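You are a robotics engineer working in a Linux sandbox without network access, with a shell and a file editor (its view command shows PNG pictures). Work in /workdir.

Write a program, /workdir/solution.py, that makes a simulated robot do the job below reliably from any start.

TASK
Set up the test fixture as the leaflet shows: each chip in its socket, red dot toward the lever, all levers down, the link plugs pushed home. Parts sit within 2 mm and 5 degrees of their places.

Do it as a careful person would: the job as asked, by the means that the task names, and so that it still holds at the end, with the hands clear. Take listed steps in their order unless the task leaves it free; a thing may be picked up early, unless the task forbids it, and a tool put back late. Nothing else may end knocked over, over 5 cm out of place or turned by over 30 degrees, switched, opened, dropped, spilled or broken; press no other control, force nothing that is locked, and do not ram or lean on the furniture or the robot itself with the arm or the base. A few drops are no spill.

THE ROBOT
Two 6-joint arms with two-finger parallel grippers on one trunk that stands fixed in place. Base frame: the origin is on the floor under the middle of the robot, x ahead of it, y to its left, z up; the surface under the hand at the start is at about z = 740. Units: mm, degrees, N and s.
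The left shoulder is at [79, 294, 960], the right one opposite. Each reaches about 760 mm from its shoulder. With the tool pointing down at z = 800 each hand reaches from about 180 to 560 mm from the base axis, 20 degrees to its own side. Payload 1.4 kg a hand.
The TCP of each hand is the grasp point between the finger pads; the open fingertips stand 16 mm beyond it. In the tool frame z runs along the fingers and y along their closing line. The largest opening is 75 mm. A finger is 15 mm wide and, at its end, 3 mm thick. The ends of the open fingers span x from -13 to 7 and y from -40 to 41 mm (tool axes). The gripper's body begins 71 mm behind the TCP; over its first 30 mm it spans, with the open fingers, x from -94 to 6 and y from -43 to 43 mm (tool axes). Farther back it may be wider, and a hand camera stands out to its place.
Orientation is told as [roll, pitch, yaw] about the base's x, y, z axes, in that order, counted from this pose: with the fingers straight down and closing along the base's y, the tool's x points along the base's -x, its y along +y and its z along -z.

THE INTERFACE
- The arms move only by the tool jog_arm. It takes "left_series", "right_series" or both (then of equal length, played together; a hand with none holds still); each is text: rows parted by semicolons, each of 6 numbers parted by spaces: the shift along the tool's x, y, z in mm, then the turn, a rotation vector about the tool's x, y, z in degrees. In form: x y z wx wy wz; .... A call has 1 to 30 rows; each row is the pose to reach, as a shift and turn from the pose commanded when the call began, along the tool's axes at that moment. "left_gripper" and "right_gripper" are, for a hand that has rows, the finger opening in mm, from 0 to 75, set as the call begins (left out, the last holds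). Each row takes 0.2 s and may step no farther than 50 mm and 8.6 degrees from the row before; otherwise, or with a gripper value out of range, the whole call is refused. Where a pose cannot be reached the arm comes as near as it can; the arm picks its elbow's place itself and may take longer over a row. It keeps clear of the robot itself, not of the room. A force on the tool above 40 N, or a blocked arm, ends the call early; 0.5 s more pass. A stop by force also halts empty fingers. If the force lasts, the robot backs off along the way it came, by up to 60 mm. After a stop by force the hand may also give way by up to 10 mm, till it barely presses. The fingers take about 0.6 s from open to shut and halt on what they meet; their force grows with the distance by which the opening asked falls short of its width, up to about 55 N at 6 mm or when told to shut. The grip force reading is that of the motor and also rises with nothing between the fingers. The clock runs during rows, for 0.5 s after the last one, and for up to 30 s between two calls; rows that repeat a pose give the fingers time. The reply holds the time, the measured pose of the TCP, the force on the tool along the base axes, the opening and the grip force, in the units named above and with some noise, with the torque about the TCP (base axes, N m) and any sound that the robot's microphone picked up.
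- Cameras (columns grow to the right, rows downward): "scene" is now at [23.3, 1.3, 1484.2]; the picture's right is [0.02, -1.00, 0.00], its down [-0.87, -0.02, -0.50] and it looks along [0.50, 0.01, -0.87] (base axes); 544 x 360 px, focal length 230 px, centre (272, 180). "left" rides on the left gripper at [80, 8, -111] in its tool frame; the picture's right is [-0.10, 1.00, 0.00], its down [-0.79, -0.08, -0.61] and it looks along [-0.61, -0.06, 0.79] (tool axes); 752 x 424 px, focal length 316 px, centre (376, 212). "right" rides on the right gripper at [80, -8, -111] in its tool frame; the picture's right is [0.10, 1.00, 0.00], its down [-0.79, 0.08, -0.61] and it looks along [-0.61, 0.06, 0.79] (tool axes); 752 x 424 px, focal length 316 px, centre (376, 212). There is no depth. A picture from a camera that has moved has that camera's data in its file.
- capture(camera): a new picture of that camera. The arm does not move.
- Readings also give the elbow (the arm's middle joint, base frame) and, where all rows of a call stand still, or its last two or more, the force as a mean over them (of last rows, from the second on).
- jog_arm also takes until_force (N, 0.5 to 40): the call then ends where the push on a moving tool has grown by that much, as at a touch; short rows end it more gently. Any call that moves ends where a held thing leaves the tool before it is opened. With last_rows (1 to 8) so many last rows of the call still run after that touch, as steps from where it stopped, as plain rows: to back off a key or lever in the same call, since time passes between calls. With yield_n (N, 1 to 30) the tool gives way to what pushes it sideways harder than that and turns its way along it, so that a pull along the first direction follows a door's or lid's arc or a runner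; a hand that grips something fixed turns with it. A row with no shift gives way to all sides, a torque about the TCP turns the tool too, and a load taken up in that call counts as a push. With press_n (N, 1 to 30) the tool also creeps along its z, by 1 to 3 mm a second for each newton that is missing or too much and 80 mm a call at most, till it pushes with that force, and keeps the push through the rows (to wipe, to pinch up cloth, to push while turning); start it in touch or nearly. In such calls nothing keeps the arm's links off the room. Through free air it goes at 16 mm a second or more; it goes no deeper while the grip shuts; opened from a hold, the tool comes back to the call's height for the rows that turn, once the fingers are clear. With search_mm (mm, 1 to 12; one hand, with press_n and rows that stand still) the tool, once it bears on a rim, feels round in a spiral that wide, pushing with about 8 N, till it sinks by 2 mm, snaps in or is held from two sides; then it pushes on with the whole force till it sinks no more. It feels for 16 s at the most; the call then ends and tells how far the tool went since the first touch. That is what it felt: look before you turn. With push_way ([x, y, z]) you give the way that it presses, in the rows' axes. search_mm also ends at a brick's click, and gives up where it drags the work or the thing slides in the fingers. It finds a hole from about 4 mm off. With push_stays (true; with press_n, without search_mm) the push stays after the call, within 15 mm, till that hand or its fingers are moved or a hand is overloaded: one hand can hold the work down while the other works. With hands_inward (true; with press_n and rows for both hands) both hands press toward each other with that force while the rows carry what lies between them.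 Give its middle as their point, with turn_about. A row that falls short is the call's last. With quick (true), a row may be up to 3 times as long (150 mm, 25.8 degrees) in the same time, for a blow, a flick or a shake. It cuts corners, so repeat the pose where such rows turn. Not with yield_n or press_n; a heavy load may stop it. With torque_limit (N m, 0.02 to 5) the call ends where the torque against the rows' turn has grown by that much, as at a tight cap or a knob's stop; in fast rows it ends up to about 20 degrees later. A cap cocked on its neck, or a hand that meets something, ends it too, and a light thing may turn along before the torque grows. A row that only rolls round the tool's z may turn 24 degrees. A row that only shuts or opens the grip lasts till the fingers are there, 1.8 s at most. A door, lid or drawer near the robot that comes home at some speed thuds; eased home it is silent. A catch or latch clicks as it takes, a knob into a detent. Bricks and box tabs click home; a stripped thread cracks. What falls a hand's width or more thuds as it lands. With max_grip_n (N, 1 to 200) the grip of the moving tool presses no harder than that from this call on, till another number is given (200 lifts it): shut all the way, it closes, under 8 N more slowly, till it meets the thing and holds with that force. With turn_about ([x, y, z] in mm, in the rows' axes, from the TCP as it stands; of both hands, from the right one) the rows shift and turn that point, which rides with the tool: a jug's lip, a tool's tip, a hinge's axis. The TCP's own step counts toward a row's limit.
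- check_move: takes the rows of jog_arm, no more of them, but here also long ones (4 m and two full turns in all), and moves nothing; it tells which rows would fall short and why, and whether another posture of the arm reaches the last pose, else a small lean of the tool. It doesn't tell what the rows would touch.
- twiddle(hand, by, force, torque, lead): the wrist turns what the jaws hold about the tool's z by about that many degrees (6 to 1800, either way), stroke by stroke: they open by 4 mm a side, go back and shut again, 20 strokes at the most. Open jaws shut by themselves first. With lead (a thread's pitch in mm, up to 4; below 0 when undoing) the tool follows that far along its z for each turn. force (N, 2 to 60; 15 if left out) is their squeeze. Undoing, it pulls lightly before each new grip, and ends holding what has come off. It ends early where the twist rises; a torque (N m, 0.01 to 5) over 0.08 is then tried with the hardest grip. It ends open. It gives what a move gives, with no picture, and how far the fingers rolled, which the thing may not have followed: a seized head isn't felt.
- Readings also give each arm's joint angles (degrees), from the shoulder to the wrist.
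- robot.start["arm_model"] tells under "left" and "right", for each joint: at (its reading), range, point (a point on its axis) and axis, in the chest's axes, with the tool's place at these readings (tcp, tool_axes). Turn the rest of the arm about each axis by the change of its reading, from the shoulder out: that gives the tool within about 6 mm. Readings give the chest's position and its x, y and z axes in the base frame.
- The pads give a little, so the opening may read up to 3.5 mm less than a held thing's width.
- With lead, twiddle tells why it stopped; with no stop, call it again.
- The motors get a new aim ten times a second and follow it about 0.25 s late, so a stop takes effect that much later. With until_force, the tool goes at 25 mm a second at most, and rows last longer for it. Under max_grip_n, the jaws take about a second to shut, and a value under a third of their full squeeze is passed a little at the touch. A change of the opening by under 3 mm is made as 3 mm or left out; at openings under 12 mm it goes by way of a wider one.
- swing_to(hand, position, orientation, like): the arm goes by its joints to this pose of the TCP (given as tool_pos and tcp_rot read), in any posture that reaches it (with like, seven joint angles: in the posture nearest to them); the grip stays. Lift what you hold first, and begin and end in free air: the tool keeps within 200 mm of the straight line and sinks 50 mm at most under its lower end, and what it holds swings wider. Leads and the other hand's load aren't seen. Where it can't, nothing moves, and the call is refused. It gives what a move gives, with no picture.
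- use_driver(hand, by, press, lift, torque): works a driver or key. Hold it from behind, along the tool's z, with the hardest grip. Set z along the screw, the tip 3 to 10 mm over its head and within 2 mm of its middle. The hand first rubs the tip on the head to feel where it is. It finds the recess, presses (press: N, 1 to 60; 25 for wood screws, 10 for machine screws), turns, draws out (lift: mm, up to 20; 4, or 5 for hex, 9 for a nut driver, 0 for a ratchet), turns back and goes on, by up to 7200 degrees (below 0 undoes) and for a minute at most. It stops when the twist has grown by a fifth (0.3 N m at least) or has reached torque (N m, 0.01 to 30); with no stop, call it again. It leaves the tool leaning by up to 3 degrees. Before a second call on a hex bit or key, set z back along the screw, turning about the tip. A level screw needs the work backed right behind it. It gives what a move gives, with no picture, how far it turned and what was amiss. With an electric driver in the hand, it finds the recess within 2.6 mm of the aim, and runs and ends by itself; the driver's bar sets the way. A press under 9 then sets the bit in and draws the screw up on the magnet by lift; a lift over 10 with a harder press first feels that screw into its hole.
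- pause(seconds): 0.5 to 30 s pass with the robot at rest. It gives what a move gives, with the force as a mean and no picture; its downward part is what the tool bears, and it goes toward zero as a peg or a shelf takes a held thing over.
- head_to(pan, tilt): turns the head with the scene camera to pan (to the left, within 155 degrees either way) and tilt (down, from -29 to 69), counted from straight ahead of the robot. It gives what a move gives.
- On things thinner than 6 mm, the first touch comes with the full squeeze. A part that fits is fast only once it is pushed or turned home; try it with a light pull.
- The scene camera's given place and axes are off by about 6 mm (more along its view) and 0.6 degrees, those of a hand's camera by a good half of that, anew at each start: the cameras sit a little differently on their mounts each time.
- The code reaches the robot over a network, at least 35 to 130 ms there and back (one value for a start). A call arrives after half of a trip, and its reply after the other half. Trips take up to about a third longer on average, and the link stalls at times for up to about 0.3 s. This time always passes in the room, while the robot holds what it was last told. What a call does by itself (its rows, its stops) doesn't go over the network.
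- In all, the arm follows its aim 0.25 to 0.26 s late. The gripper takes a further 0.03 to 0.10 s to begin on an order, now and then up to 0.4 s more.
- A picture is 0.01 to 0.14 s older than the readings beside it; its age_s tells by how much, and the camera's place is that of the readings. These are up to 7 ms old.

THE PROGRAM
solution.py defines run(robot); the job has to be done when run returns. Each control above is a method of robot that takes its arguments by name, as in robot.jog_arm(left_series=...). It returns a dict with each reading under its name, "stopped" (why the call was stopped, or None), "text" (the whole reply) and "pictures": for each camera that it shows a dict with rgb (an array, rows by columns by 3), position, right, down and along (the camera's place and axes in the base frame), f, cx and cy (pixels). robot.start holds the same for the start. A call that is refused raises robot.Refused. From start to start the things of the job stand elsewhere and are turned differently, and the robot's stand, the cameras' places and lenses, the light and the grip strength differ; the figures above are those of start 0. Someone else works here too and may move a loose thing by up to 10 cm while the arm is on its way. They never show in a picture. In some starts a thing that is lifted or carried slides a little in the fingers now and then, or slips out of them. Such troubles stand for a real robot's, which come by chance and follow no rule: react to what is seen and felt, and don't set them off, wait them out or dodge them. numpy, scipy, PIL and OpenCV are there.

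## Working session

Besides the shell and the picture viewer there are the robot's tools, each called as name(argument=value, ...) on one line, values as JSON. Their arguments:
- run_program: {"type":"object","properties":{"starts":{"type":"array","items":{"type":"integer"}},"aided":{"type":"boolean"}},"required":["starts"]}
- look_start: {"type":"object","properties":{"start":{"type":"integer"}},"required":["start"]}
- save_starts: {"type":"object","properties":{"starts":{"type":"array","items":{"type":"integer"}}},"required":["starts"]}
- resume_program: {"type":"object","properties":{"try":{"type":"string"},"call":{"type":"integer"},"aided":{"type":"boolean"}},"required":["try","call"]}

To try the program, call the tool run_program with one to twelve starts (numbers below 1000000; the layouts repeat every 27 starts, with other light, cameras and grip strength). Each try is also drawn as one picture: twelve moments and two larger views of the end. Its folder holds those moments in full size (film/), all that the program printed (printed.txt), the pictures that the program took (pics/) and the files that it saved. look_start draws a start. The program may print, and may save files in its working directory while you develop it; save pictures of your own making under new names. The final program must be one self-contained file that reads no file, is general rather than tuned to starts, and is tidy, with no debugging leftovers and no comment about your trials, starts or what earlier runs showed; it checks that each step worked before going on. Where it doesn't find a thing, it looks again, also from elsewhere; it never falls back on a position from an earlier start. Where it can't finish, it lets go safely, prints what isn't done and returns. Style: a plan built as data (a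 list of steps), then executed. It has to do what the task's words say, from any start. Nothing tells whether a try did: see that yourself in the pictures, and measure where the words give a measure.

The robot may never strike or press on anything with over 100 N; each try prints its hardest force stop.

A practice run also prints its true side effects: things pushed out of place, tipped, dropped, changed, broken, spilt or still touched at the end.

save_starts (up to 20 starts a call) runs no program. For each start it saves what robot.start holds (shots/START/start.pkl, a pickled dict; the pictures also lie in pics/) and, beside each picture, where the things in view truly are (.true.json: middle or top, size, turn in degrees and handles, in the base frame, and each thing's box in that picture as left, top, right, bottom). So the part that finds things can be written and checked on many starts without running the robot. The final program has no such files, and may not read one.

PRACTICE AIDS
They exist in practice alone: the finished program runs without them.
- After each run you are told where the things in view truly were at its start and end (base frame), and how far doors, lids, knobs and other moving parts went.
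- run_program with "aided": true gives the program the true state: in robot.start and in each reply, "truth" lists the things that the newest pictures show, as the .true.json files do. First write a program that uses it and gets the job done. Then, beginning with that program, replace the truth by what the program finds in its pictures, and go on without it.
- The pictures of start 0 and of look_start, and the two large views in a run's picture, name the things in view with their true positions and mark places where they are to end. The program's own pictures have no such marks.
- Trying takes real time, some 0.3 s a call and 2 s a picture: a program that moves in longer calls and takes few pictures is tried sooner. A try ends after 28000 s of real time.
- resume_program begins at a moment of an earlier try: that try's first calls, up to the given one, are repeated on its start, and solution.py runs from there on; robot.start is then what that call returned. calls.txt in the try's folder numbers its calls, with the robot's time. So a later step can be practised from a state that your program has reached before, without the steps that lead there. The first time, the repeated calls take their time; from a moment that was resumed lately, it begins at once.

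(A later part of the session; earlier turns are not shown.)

View /workdir/v/a.png

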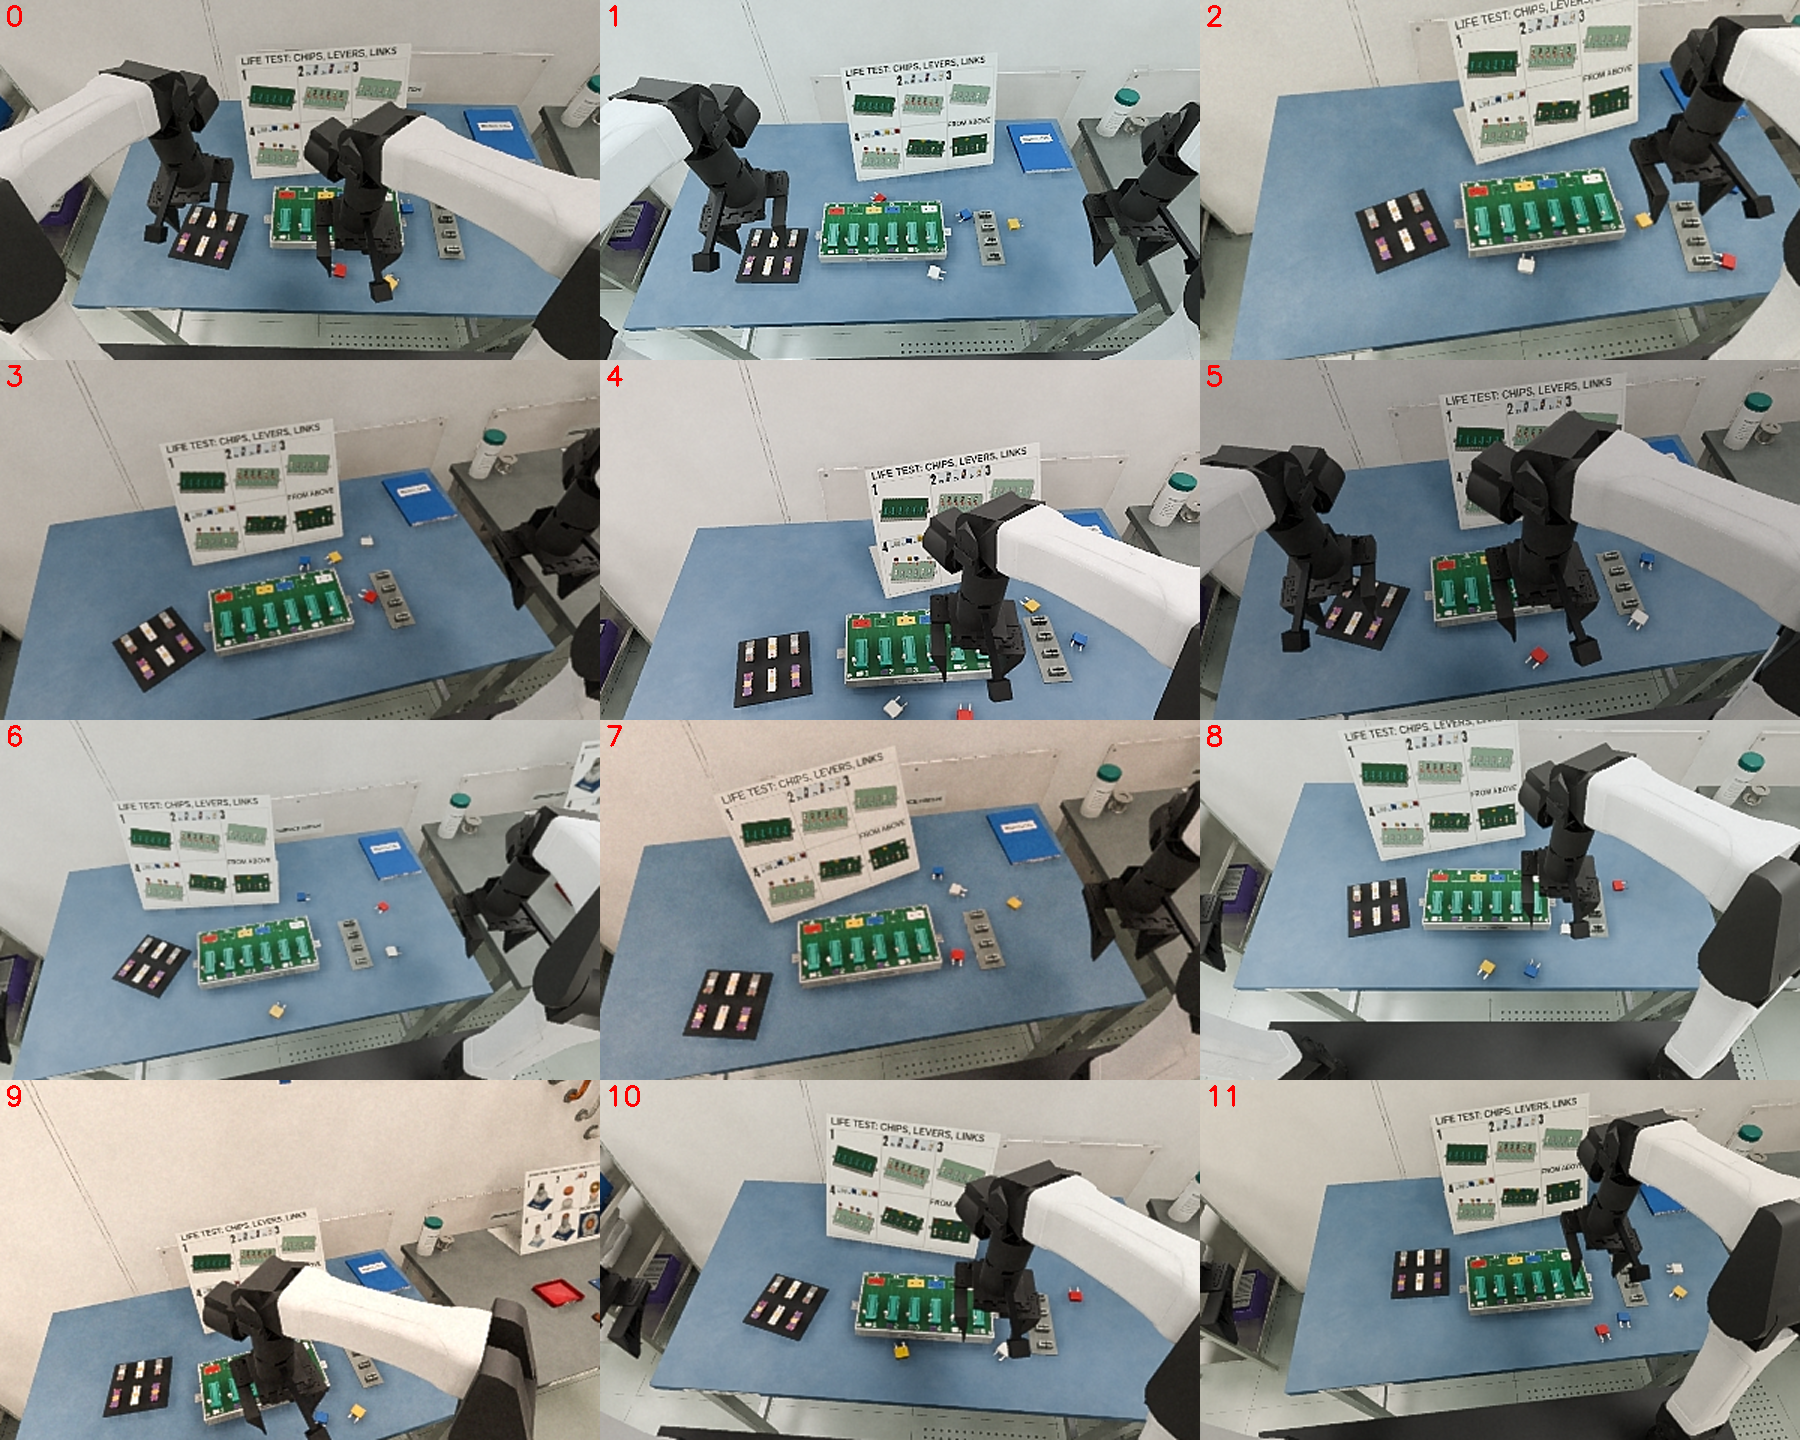

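View /workdir/v/b.png

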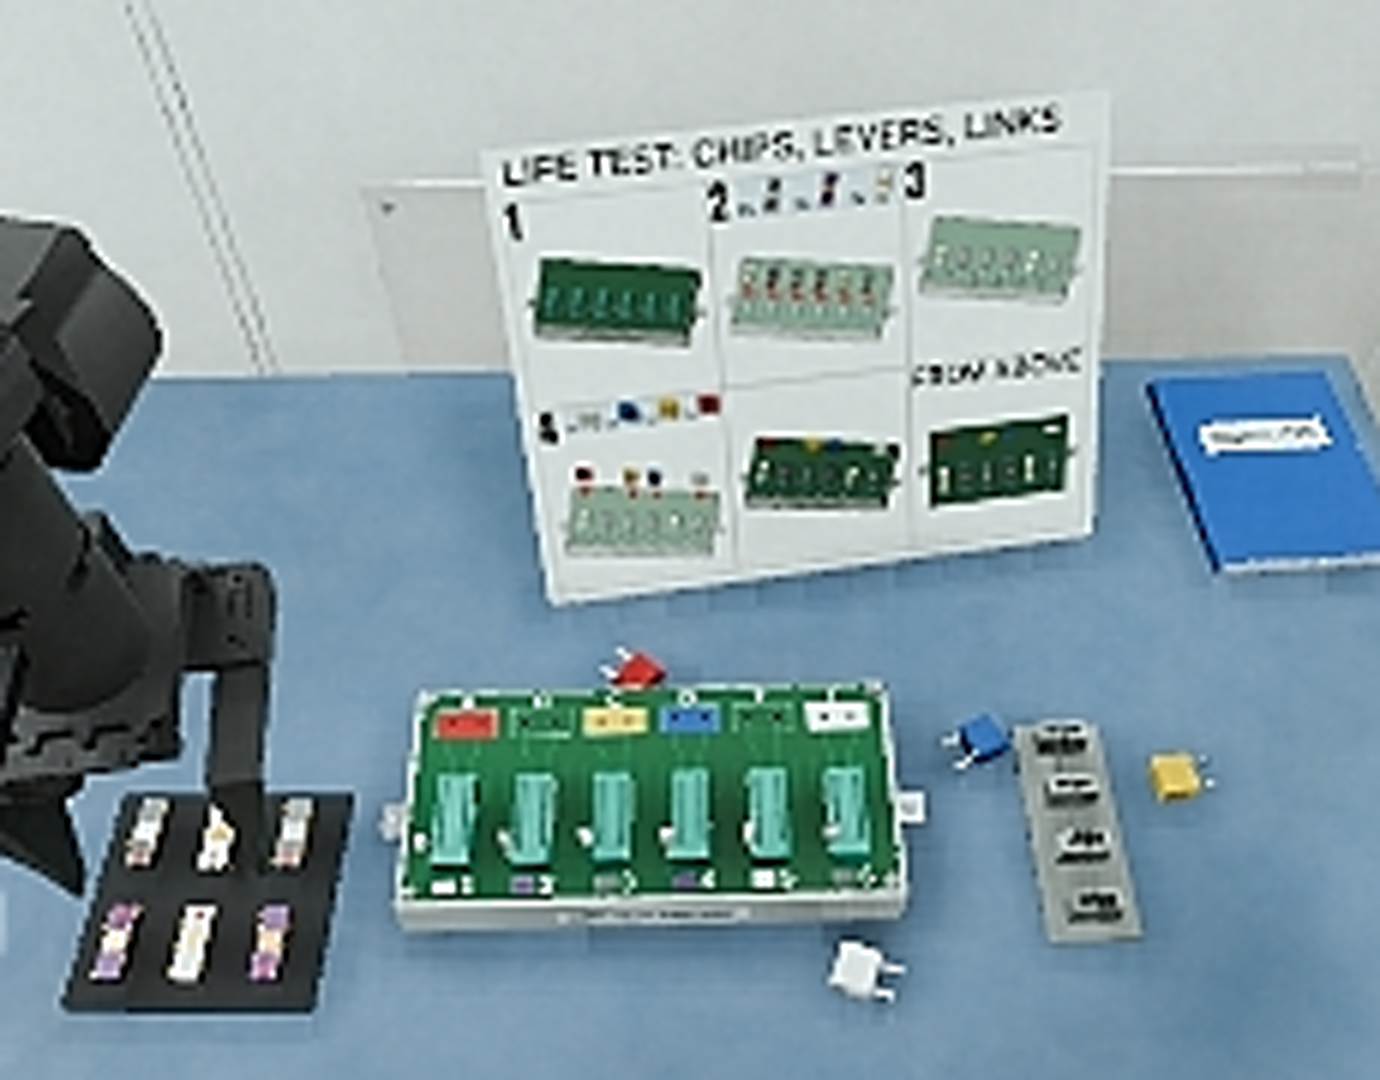

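```bash
cd /workdir; cat > truth.py <<'E'
import json, pickle
def truth(s):
    out={}
    for c in ['scene','right','left']:
        d=json.load(open(f'/workdir/shots/{s}/pics/000_{c}.true.json'))
        for t in d['things']:
            out[(t['name'],tuple(t['centre']))]=t
    return list(out.values())
E
python3 - <<'E'
from truth import *
for s in range(27):
    T=truth(s)
    st=pickle.load(open(f'shots/{s}/start.pkl','rb'))
    print('==',s, st['left_tool_pos'], st['right_tool_pos'], st['head pan, tilt'], [round(p['f']) for p in st['pictures'].values()])
    print('  '+' | '.join(f"{t['name'].replace(' link plug','').replace('socket ','')} {[int(v) for v in t['centre']]} {t.get('yaw',t.get('axis'))}" for t in sorted(T,key=lambda t:t['name']) if ('chip' not in t['name'] or 'rest' in t['name']) and not any(k in t['name'] for k in ['two','three','four','five'])))
print({(t['name'],tuple(t.get('size',[]))) for s in range(27) for t in truth(s)})
E
```

```text
== 0 [342.2, 193.9, 973.2] [262.5, -72.2, 973.8] [1.1, 60.2] [230, 316, 316]
  blue [555, -257, 746] -84.0 | chip rest [458, 245, 748] -101.0 | red [368, -70, 746] -13.0 | one lever [454, 69, 801] [0.0, -1.0, 0.0] | white [572, -446, 746] 28.0 | yellow [343, -196, 746] -134.0
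== 1 [316.6, 228.9, 1015.1] [294.5, -408.6, 968.9] [-2.2, 58.4] [221, 316, 316]
  blue [558, -190, 746] 27.0 | chip rest [453, 314, 748] -92.0 | plug holder [490, -250, 751] -90.0 | red [629, 48, 746] -40.0 | one lever [454, 169, 801] [0.0, -1.0, 0.0] | white [384, -103, 746] 159.0 | yellow [528, -332, 746] -174.0
== 2 [302.6, 392.4, 970.0] [333.7, -330.9, 973.7] [-8.6, 59.2] [280, 316, 316]
  blue [522, -603, 746] -27.0 | plug holder [414, -475, 751] -96.0 | red [345, -515, 747] -30.0 | six lever [454, -281, 801] [0.0, -1.0, 0.0] | white [396, -122, 746] -109.0 | yellow [462, -392, 746] -166.0
== 3 [260.0, 470.1, 970.6] [270.6, -457.6, 1015.1] [-12.8, 55.4] [243, 316, 316]
  blue [646, -165, 746] 77.0 | chip rest [483, 218, 748] -62.0 | plug holder [490, -350, 751] -90.0 | red [508, -294, 746] -47.0 | six lever [454, -181, 801] [0.0, -1.0, 0.0] | white [688, -353, 746] -104.0 | yellow [645, -241, 746] 15.0
== 4 [260.8, 467.3, 971.3] [311.8, -119.5, 973.7] [-4.5, 51.1] [266, 316, 316]
  blue [497, -424, 746] 53.0 | red [351, -144, 746] -102.0 | one lever [454, 69, 801] [0.0, -1.0, 0.0] | six lever [454, -181, 801] [0.0, -1.0, 0.0] | white [375, -10, 746] -137.0 | yellow [611, -345, 746] -55.0
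== 5 [340.6, 197.2, 973.4] [256.6, -90.4, 1021.1] [-8.5, 58.9] [257, 316, 316]
  blue [522, -413, 746] 64.0 | chip rest [493, 247, 748] -114.0 | red [322, -109, 746] 37.0 | one lever [454, 69, 801] [0.0, -1.0, 0.0] | white [373, -338, 748] 44.0 | yellow [651, -174, 746] -36.0
== 6 [241.2, 486.2, 971.3] [281.6, -434.7, 971.1] [-10.9, 59.5] [208, 316, 316]
  blue [691, -138, 746] 174.0 | chip rest [530, 322, 748] -123.0 | plug holder [490, -250, 751] -90.0 | red [600, -365, 746] 26.0 | one lever [454, 169, 801] [0.0, -1.0, 0.0] | six lever [454, -81, 801] [0.0, -1.0, 0.0] | white [439, -350, 746] -179.0 | yellow [329, -3, 746] -132.0
== 7 [242.9, 485.0, 971.9] [279.4, -435.8, 970.5] [-9.7, 59.2] [245, 316, 316]
  blue [715, -236, 746] 71.0 | chip rest [417, 298, 748] -103.0 | plug holder [490, -300, 751] -90.0 | red [444, -223, 746] 70.0 | six lever [454, -131, 801] [0.0, -1.0, 0.0] | white [646, -276, 746] 147.0 | yellow [584, -414, 746] -146.0
== 8 [230.8, 499.9, 972.0] [318.7, -99.7, 973.7] [-0.1, 65.7] [216, 316, 316]
  blue [317, -82, 746] -118.0 | plug holder [490, -250, 751] -90.0 | red [562, -333, 746] -176.0 | six lever [454, -81, 801] [0.0, -1.0, 0.0] | white [432, -176, 746] -97.0 | yellow [313, 31, 746] 58.0
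== 9 [255.1, 473.1, 997.6] [260.3, -78.2, 1012.4] [-17.4, 47.8] [213, 316, 316]
  blue [353, -180, 746] 60.0 | plug holder [490, -350, 751] -90.0 | red [613, -269, 746] -62.0 | one lever [454, 69, 801] [0.0, -1.0, 0.0] | white [629, -371, 746] 77.0 | yellow [343, -269, 746] 32.0
== 10 [250.1, 483.9, 972.6] [314.6, -114.3, 973.8] [4.5, 58.8] [235, 316, 316]
  blue [694, -227, 746] 166.0 | red [580, -399, 746] -92.0 | one lever [454, 119, 801] [0.0, -1.0, 0.0] | six lever [454, -131, 801] [0.0, -1.0, 0.0] | white [402, -203, 746] 45.0 | yellow [392, 31, 746] -73.0
== 11 [279.0, 440.1, 1014.4] [365.9, -216.9, 973.7] [-6.6, 62.6] [214, 316, 316]
  blue [367, -351, 746] 83.0 | red [338, -289, 746] 99.0 | one lever [454, 19, 801] [0.0, -1.0, 0.0] | six lever [454, -231, 801] [0.0, -1.0, 0.0] | white [508, -536, 746] -8.0 | yellow [428, -516, 746] 35.0
== 12 [240.1, 486.6, 972.7] [258.2, -86.4, 1022.0] [5.1, 61.1] [250, 316, 316]
  blue [320, -91, 746] -137.0 | red [662, -341, 746] 169.0 | one lever [454, 119, 801] [0.0, -1.0, 0.0] | six lever [454, -131, 801] [0.0, -1.0, 0.0] | white [661, -177, 746] -68.0 | yellow [343, -328, 746] 123.0
== 13 [276.0, 446.1, 972.0] [307.8, -128.4, 973.8] [-22.6, 64.6] [276, 316, 316]
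  blue [583, -481, 746] -118.0 | plug holder [490, -400, 751] -90.0 | red [321, -177, 746] 3.0 | one lever [454, 19, 801] [0.0, -1.0, 0.0] | white [436, -460, 746] -133.0 | yellow [327, -497, 746] -118.0
== 14 [248.5, 480.1, 970.6] [259.1, -89.5, 1004.4] [-8.8, 54.1] [227, 316, 316]
  blue [358, -226, 746] -144.0 | red [668, -227, 746] -48.0 | one lever [454, 119, 801] [0.0, -1.0, 0.0] | six lever [454, -131, 801] [0.0, -1.0, 0.0] | white [324, -312, 746] 56.0 | yellow [373, -130, 746] 121.0
== 15 [282.3, 438.3, 972.1] [243.1, -486.9, 996.8] [-18.3, 47.8] [275, 316, 316]
  blue [734, -424, 746] -10.0 | chip rest [563, 178, 748] -106.0 | plug holder [490, -400, 751] -90.0 | red [397, -337, 746] -63.0 | six lever [454, -231, 801] [0.0, -1.0, 0.0] | white [616, -299, 746] 163.0 | yellow [678, -333, 746] -113.0
== 16 [235.5, 494.7, 972.2] [269.6, -47.7, 973.3] [-6.6, 53.7] [247, 316, 316]
  plug holder [407, -304, 751] -51.0 | red [352, -134, 746] -153.0 | one lever [454, 119, 801] [0.0, -1.0, 0.0] | six lever [454, -131, 801] [0.0, -1.0, 0.0] | white [331, -319, 750] -49.0 | yellow [362, -66, 746] -145.0
== 17 [271.9, 453.6, 971.2] [342.9, -196.7, 973.6] [-5.0, 55.2] [236, 316, 316]
  chip rest [531, 191, 748] -77.0 | plug holder [490, -400, 751] -90.0 | red [660, -246, 746] -15.0 | one lever [454, 19, 801] [0.0, -1.0, 0.0] | six lever [454, -231, 801] [0.0, -1.0, 0.0] | white [643, -131, 746] -38.0 | yellow [330, -292, 746] -108.0
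== 18 [232.4, 499.2, 972.0] [285.9, -422.5, 970.8] [7.4, 55.1] [215, 316, 316]
  blue [331, -78, 746] -143.0 | plug holder [490, -250, 751] -90.0 | red [653, -294, 746] 13.0 | one lever [454, 169, 801] [0.0, -1.0, 0.0] | six lever [454, -81, 801] [0.0, -1.0, 0.0] | white [438, -156, 746] -105.0 | yellow [631, -7, 746] -36.0
== 19 [281.4, 437.9, 1001.7] [350.0, -226.7, 973.5] [-8.9, 58.6] [241, 316, 316]
  blue [363, -273, 746] -93.0 | red [630, -219, 746] -99.0 | one lever [454, -31, 801] [0.0, -1.0, 0.0] | six lever [454, -281, 801] [0.0, -1.0, 0.0] | white [417, -431, 747] -153.0 | yellow [629, -368, 746] 77.0
== 20 [267.4, 461.2, 971.8] [259.8, -466.9, 972.1] [5.7, 53.8] [208, 316, 316]
  blue [675, -201, 746] -1.0 | chip rest [390, 208, 748] -75.0 | plug holder [490, -400, 751] -90.0 | red [686, -318, 746] -72.0 | six lever [454, -231, 801] [0.0, -1.0, 0.0] | white [616, -331, 746] -41.0 | yellow [400, -328, 746] 72.0
== 21 [229.3, 491.4, 996.0] [268.4, -44.9, 974.4] [-17.9, 50.6] [222, 316, 316]
  blue [378, 57, 746] -151.0 | red [675, -251, 746] 6.0 | one lever [454, 119, 801] [0.0, -1.0, 0.0] | six lever [454, -131, 801] [0.0, -1.0, 0.0] | white [349, -274, 746] 13.0 | yellow [620, -257, 746] -161.0
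== 22 [342.0, 192.6, 974.1] [278.1, -435.5, 971.8] [1.2, 57.7] [218, 316, 316]
  blue [671, 0, 746] -98.0 | chip rest [408, 259, 748] -96.0 | plug holder [490, -350, 751] -90.0 | red [622, -301, 746] 104.0 | one lever [454, 69, 801] [0.0, -1.0, 0.0] | white [700, -422, 746] -168.0 | yellow [644, -187, 746] 26.0
== 23 [334.3, 210.7, 973.5] [287.2, -430.0, 1014.1] [5.7, 55.3] [252, 316, 316]
  blue [432, -314, 750] 51.0 | chip rest [422, 296, 748] -64.0 | red [664, -121, 746] -112.0 | one lever [454, 169, 801] [0.0, -1.0, 0.0] | white [619, -189, 746] 0.0 | yellow [675, -273, 746] 133.0
== 24 [194.4, 525.3, 999.4] [305.5, -382.4, 992.4] [11.8, 65.3] [280, 316, 316]
  blue [623, -102, 746] -109.0 | chip rest [459, 460, 748] -86.0 | plug holder [490, -150, 751] -90.0 | red [475, -243, 746] 38.0 | white [648, 54, 746] -14.0 | yellow [366, -82, 746] 81.0
== 25 [298.0, 431.4, 972.6] [271.5, 8.1, 974.7] [35.4, 58.4] [226, 316, 316]
  blue [470, 431, 746] 122.0 | chip rest [179, 510, 748] -16.0 | leaflet [689, 461, 873] -57.0 | red [324, 173, 746] 73.0 | one lever [273, 369, 801] [0.71, -0.71, 0.0] | six lever [449, 193, 801] [0.71, -0.71, 0.0] | white [465, 85, 746] -106.0 | yellow [663, 154, 747] -139.0
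== 26 [252.5, 472.5, 1022.7] [271.2, -448.9, 969.8] [6.6, 59.3] [210, 316, 316]
  blue [634, -196, 746] 44.0 | plug holder [490, -300, 751] -90.0 | red [403, -379, 746] 172.0 | six lever [454, -131, 801] [0.0, -1.0, 0.0] | white [322, -45, 746] -80.0 | yellow [658, -29, 746] -38.0
{('yellow link plug', (30.0, 13.0, 42.0)), ('purple chip', (16.0, 51.0, 8.0)), ('white link plug', (30.0, 13.0, 42.0)), ('socket one lever', ()), ('socket three lever', ()), ('socket four lever', ()), ('plug holder', (60.0, 170.0, 23.0)), ('socket two lever', ()), ('red link plug', (30.0, 13.0, 42.0)), ('leaflet', (420.0, 193.0, 265.0)), ('blue link plug', (30.0, 13.0, 42.0)), ('socket six lever', ()), ('chip rest', (156.0, 160.0, 16.0)), ('white chip', (16.0, 51.0, 8.0)), ('grey chip', (16.0, 51.0, 8.0)), ('socket five lever', ())}
```

```bash
cd /workdir; python3 - <<'E'
import cv2, numpy as np
ims=[]
for s in range(12,27):
    im=cv2.imread(f'shots/{s}/pics/000_scene.png')
    im=im[20:280,40:500].copy()
    im=cv2.resize(im,None,fx=1.3,fy=1.3,interpolation=cv2.INTER_CUBIC)
    cv2.putText(im,str(s),(5,25),0,0.9,(0,0,255),2)
    ims.append(im)
cv2.imwrite('v/a.png',np.vstack([np.hstack(ims[i:i+3]) for i in range(0,15,3)]))
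im=cv2.imread('shots/0/pics/000_left.png')
im2=cv2.imread('shots/0/pics/000_right.png')
cv2.imwrite('v/b.png',cv2.resize(np.vstack([im,im2]),None,fx=2,fy=2,interpolation=cv2.INTER_CUBIC))
E
```

```text
(no output)
```

View /workdir/v/a.png

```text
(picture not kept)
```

View /workdir/v/b.png

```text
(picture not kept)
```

```bash
cd /workdir; mkdir -p dev; cat > dev/base.py <<'E'
import numpy as np, cv2, pickle
from scipy.spatial.transform import Rotation as Rot
R0=np.diag([-1.,1.,-1.])
def rpy(r,p,y): return Rot.from_euler('xyz',[r,p,y],degrees=True).as_matrix()@R0
def to_rpy(R): return Rot.from_matrix(R@R0).as_euler('xyz',degrees=True)
def rv(v): return Rot.from_rotvec(np.radians(v)).as_matrix()
def to_rv(R): return np.degrees(Rot.from_matrix(R).as_rotvec())
def T(R,p):
    M=np.eye(4); M[:3,:3]=R; M[:3,3]=p; return M
class Hand:
    def __init__(s,robot,side,log):
        s.r=robot; s.side=side; s.log=log; s.read(robot.start); s.cmd=s.meas.copy()
    def read(s,d):
        s.d=d; s.meas=T(rpy(*d[s.side+'_tcp_rot']),d[s.side+'_tool_pos'])
        s.q=np.array(d[s.side+'_joint angles']); s.F=np.array(d[s.side+'_ft_force']); s.w=d[s.side+'_grip_width']
    def go(s,G,grip=None,step=30,ang=7,hold=1,**kw):
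        D=np.linalg.inv(s.cmd)@G; w=to_rv(D[:3,:3]); t=D[:3,3]
        n=max(1,int(np.ceil(max(np.linalg.norm(t)/step,np.linalg.norm(w)/ang))))
        if n+hold>30:
            s.go(s.cmd@T(rv(w/2),t/2),grip,step,ang,0,**kw); return s.go(G,grip,step,ang,hold,**kw)
        rows=[np.r_[t,w]*min(1,(i+1)/n) for i in range(n+hold)]
        a={s.side+'_series':'; '.join(' '.join('%.3f'%v for v in r) for r in rows)}
        if grip is not None: a[s.side+'_gripper']=grip
        d=s.r.jog_arm(**a,**kw); s.cmd=G.copy(); s.read(d)
        E=s.meas[:3,3]-G[:3,3]
        print(s.side,'t=%.1f'%d['time'],'cmd',G[:3,3].round(1),to_rpy(G[:3,:3]).round(1),'err',E.round(1),to_rv(s.meas[:3,:3]@G[:3,:3].T).round(1),'F',s.F,'q',s.q,'w',s.w,d['stopped'],list(d['pictures']))
        s.log.append(('go',s.side,G,{k:v for k,v in d.items() if k!='pictures'}))
        return d
    def pic(s,cam=None):
        d=s.r.capture(camera=cam or s.side); s.log.append(('pic',cam or s.side,None,d)); return d
E
cat dev/base.py > solution.py; cat >> solution.py <<'E'
def run(robot):
    log=[]
    L=Hand(robot,'left',log); R=Hand(robot,'right',log)
    d=L.go(T(rpy(0,0,0),[300,350,980])); print(d['text']); print(d.keys())
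    d=R.go(T(rpy(0,0,0),[350,-300,980]))
    d=R.pic('scene'); print(d['text'])
    R.go(T(rpy(0,-20,10),[520,-100,930])); R.pic()
    R.go(T(rpy(0,-30,10),[600,-40,900])); R.pic()
    R.go(T(rpy(0,-30,10),[620,-60,850])); R.pic()
    R.go(T(rpy(0,0,0),[480,-40,850])); R.pic()
    R.go(T(rpy(0,20,0),[450,-40,850])); R.pic()
    R.go(T(rpy(0,20,0),[520,-40,830])); R.pic()
    R.go(T(rpy(0,0,0),[490,-250,850])); R.pic()
    R.go(T(rpy(0,0,0),[490,-250,800])); R.pic()
    R.go(T(rpy(0,0,0),[400,-200,900]))
    R.go(T(rpy(0,0,0),[395,-103,780])); R.pic()
    R.go(T(rpy(0,0,0),[395,-103,780]),grip=0,hold=3); R.pic()
    R.go(T(rpy(0,0,0),[350,-300,980]),grip=75)
    L.go(T(rpy(0,0,0),[450,314,830])); L.pic()
    L.go(T(rpy(0,0,0),[420,314,795])); L.pic()
    L.go(T(rpy(0,0,90),[420,314,795])); L.pic()
    L.go(T(rpy(0,0,0),[420,314,900]))
    L.go(T(rpy(0,0,0),[480,150,840])); L.pic()
    L.go(T(rpy(0,0,-90),[480,150,840])); L.pic()
    pickle.dump(log,open('log.pkl','wb'))
E
```

```text
(no output)
```

run_program(starts=[1], aided=true)

```text
start 1: the program ran to its end; ended at 43 s after 36 calls; force stops 0; side effects: none; picture: runs/004_start1/film.png
truly, at the start (base frame, mm): white chip middle [493.0, 313.0, 755.0], turned -92.0 degrees; purple chip middle [415.0, 363.0, 755.0], turned 88.0 degrees; grey chip middle [491.0, 265.0, 755.0], turned -92.0 degrees; purple chip middle [411.0, 268.0, 755.0], turned -92.0 degrees; white chip middle [413.0, 315.0, 755.0], turned 88.0 degrees; grey chip middle [495.0, 361.0, 755.0], turned -92.0 degrees; red link plug middle [629.0, 48.0, 746.0], turned -40.0 degrees; yellow link plug middle [528.0, -332.0, 746.0], turned -174.0 degrees; blue link plug middle [558.0, -190.0, 746.0], turned 27.0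 degrees; white link plug middle [384.0, -103.0, 746.0], turned 159.0 degrees; socket one lever middle [454.0, 169.0, 801.0], turned to 0.0 degrees (shut 90.0, open 0.0); socket two lever middle [454.0, 119.0, 801.0], turned to 0.0 degrees (shut 90.0, open 0.0); socket three lever middle [454.0, 69.0, 801.0], turned to 0.0 degrees (shut 90.0, open 0.0); chip rest middle [453.0, 314.0, 748.0], turned -92.0 degrees; socket four lever middle [454.0, 19.0, 801.0], turned to 0.0 degrees (shut 90.0, open 0.0); plug holder middle [490.0, -250.0, 751.0], turned -90.0 degrees
truly, at the end (base frame, mm): white chip middle [493.0, 313.0, 755.0], turned -92.0 degrees; grey chip middle [491.0, 265.0, 755.0], turned -92.0 degrees; purple chip middle [411.0, 268.0, 755.0], turned -92.0 degrees; white chip middle [413.0, 315.0, 755.0], turned 88.0 degrees; red link plug middle [629.0, 48.0, 746.0], turned -40.0 degrees; yellow link plug middle [528.0, -332.0, 746.0], turned -174.0 degrees; blue link plug middle [558.0, -190.0, 746.0], turned 27.0 degrees; white link plug middle [384.0, -103.0, 746.0], turned 159.0 degrees; socket one lever middle [454.0, 169.0, 801.0], turned to 0.0 degrees (shut 90.0, open 0.0); socket two lever middle [454.0, 119.0, 801.0], turned to 0.0 degrees (shut 90.0, open 0.0); socket three lever middle [454.0, 69.0, 801.0], turned to 0.0 degrees (shut 90.0, open 0.0); socket four lever middle [454.0, 19.0, 801.0], turned to 0.0 degrees (shut 90.0, open 0.0); socket five lever middle [454.0, -31.0, 801.0], turned to 0.0 degrees (shut 90.0, open 0.0); chip rest middle [453.0, 314.0, 748.0], turned -92.0 degrees; socket six lever middle [454.0, -81.0, 801.0], turned to 0.0 degrees (shut 90.0, open 0.0); plug holder middle [490.0, -250.0, 751.0], turned -90.0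 degrees
truly, parts that move: socket one lever turns from 90 (shut) to 0 (open) degrees: 0 at the start, 0 to 0 on the way, 0 at the end; socket two lever turns from 90 (shut) to 0 (open) degrees: 0 at the start, 0 to 0 on the way, 0 at the end; socket three lever turns from 90 (shut) to 0 (open) degrees: 0 at the start, 0 to 0 on the way, 0 at the end; socket four lever turns from 90 (shut) to 0 (open) degrees: 0 at the start, 0 to 0 on the way, 0 at the end; socket six lever turns from 90 (shut) to 0 (open) degrees: 0 at the start, 0 to 0 on the way, 0 at the end; socket five lever turns from 90 (shut) to 0 (open) degrees: 0 at the start, 0 to 0 on the way, 0 at the end
4.5 96.3 12.4] w 74.9 None []
right t=11.2 cmd [480. -40. 850.] [0. 0. 0.] err [ -8.5 -13.4  15.5] [ 1.3 -1.2  0. ] F [-3.6 -2.5 -0.6] q [28.2 66.5  0.  27.8 84.  89.4 28.2] w 74.9 None []
right t=12.1 cmd [450. -40. 850.] [ 0. 20.  0.] err [ 21.3 -13.   15.7] [  1.4 -21.2  -0.2] F [ 0.5 -1.2 -0.2] q [28.2 66.5  0.  27.8 84.  89.3 28.2] w 74.9 None []
right t=13.4 cmd [520. -40. 830.] [ 0. 20.  0.] err [-50.1 -13.9  32. ] [  1.2 -20.5  -0.1] F [-8.  -4.1 -3.3] q [28.2 66.8  0.  28.2 84.  89.2 28.2] w 74.9 None []
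right t=16.0 cmd [ 490. -250.  850.] [0. 0. 0.] err [-72.6 -18.5  23.2] [ -0.7 -15.9  -0.1] F [3.5 1.8 0.8] q [  5.4  18.1   0.  107.7  38.4  92.2   5.2] w 74.9 None []
right t=17.3 cmd [ 490. -250.  800.] [0. 0. 0.] err [-54.1 -18.2  33.7] [ -0.7 -17.1  -0. ] F [-0.4  0.3  1. ] q [  5.2  24.5   0.  108.7  29.8  92.2   4.9] w 74.9 None []
right t=19.2 cmd [ 400. -200.  900.] [0. 0. 0.] err [-77.  -17.2  -2.4] [  0.2 -17.    0.1] F [ 2.9 -0.2  0.9] q [ 17.7  -2.1   0.  125.1  40.7  94.9  16.9] w 74.9 None []
right t=21.3 cmd [ 395. -103.  780.] [0. 0. 0.] err [-49.4 -21.3   1.4] [ -0.1 -16.4   0.2] F [-1.  -1.9  0.5] q [ 32.   24.9   0.  122.6  18.6  98.6  30.8] w 74.9 None []
right t=23.2 cmd [ 395. -103.  780.] [0. 0. 0.] err [-48.5 -20.6   0.3] [ -0.1 -16.6  -0. ] F [-0.9 -1.8  1.4] q [ 32.1  25.2   0.  122.4  18.3  98.8  31.1] w 0.0 None []
right t=26.1 cmd [ 350. -300.  980.] [0. 0. 0.] err [-103.8  -15.9  -24.4] [ -0.6 -16.4  -0.1] F [ 0.5  1.1 -1.5] q [ -4.4 -24.8   0.  128.8  59.6  89.4  -4.2] w 74.9 None []
left t=28.5 cmd [450. 314. 830.] [0. 0. 0.] err [-4.   2.6  3.1] [-0.2  0.4  0. ] F [-5.   0.7  0.4] q [-2.3 41.4  0.  82.1 56.9 89.9 -2.3] w 74.9 None []
left t=29.9 cmd [420. 314. 795.] [0. 0. 0.] err [-0.6  0.7 -2.3] [-0.2  0.5  0. ] F [ 3.2  0.  -1.7] q [-2.2 40.   0.  94.7 45.8 89.9 -2.1] w 74.9 None []
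left t=33.4 cmd [420. 314. 795.] [ 0.  0. 90.] err [-0.9 -1.2 -3.2] [-0.1  0.7 -0.6] F [ 3.9 -0.7 -1.1] q [ -9.   32.9   0.  107.2  40.5  90.1  80.4] w 74.9 None []
left t=37.0 cmd [420. 314. 900.] [0. 0. 0.] err [-1.7  0.6 -7.6] [-0.   1.   0.6] F [-0.7  0.2 -1.2] q [-2.1 32.   0.  83.6 65.4 90.  -1.5] w 74.9 None []
left t=39.2 cmd [480. 150. 840.] [0. 0. 0.] err [-1.2  1.4  3. ] [-0.4 -0.2 -0.2] F [-5.1  2.5 -0.5] q [17.7 54.2  0.  56.5 68.9 89.7 17.5] w 74.9 None []
left t=42.7 cmd [480. 150. 840.] [  0.   0. -90.] err [-0.6  2.3 -5.3] [0.1 0.6 0.7] F [ 4.5 -1.8  0.4] q [ 24.5  48.8   0.   68.4  63.4  89.9 -64.8] w 74.9 None []
```

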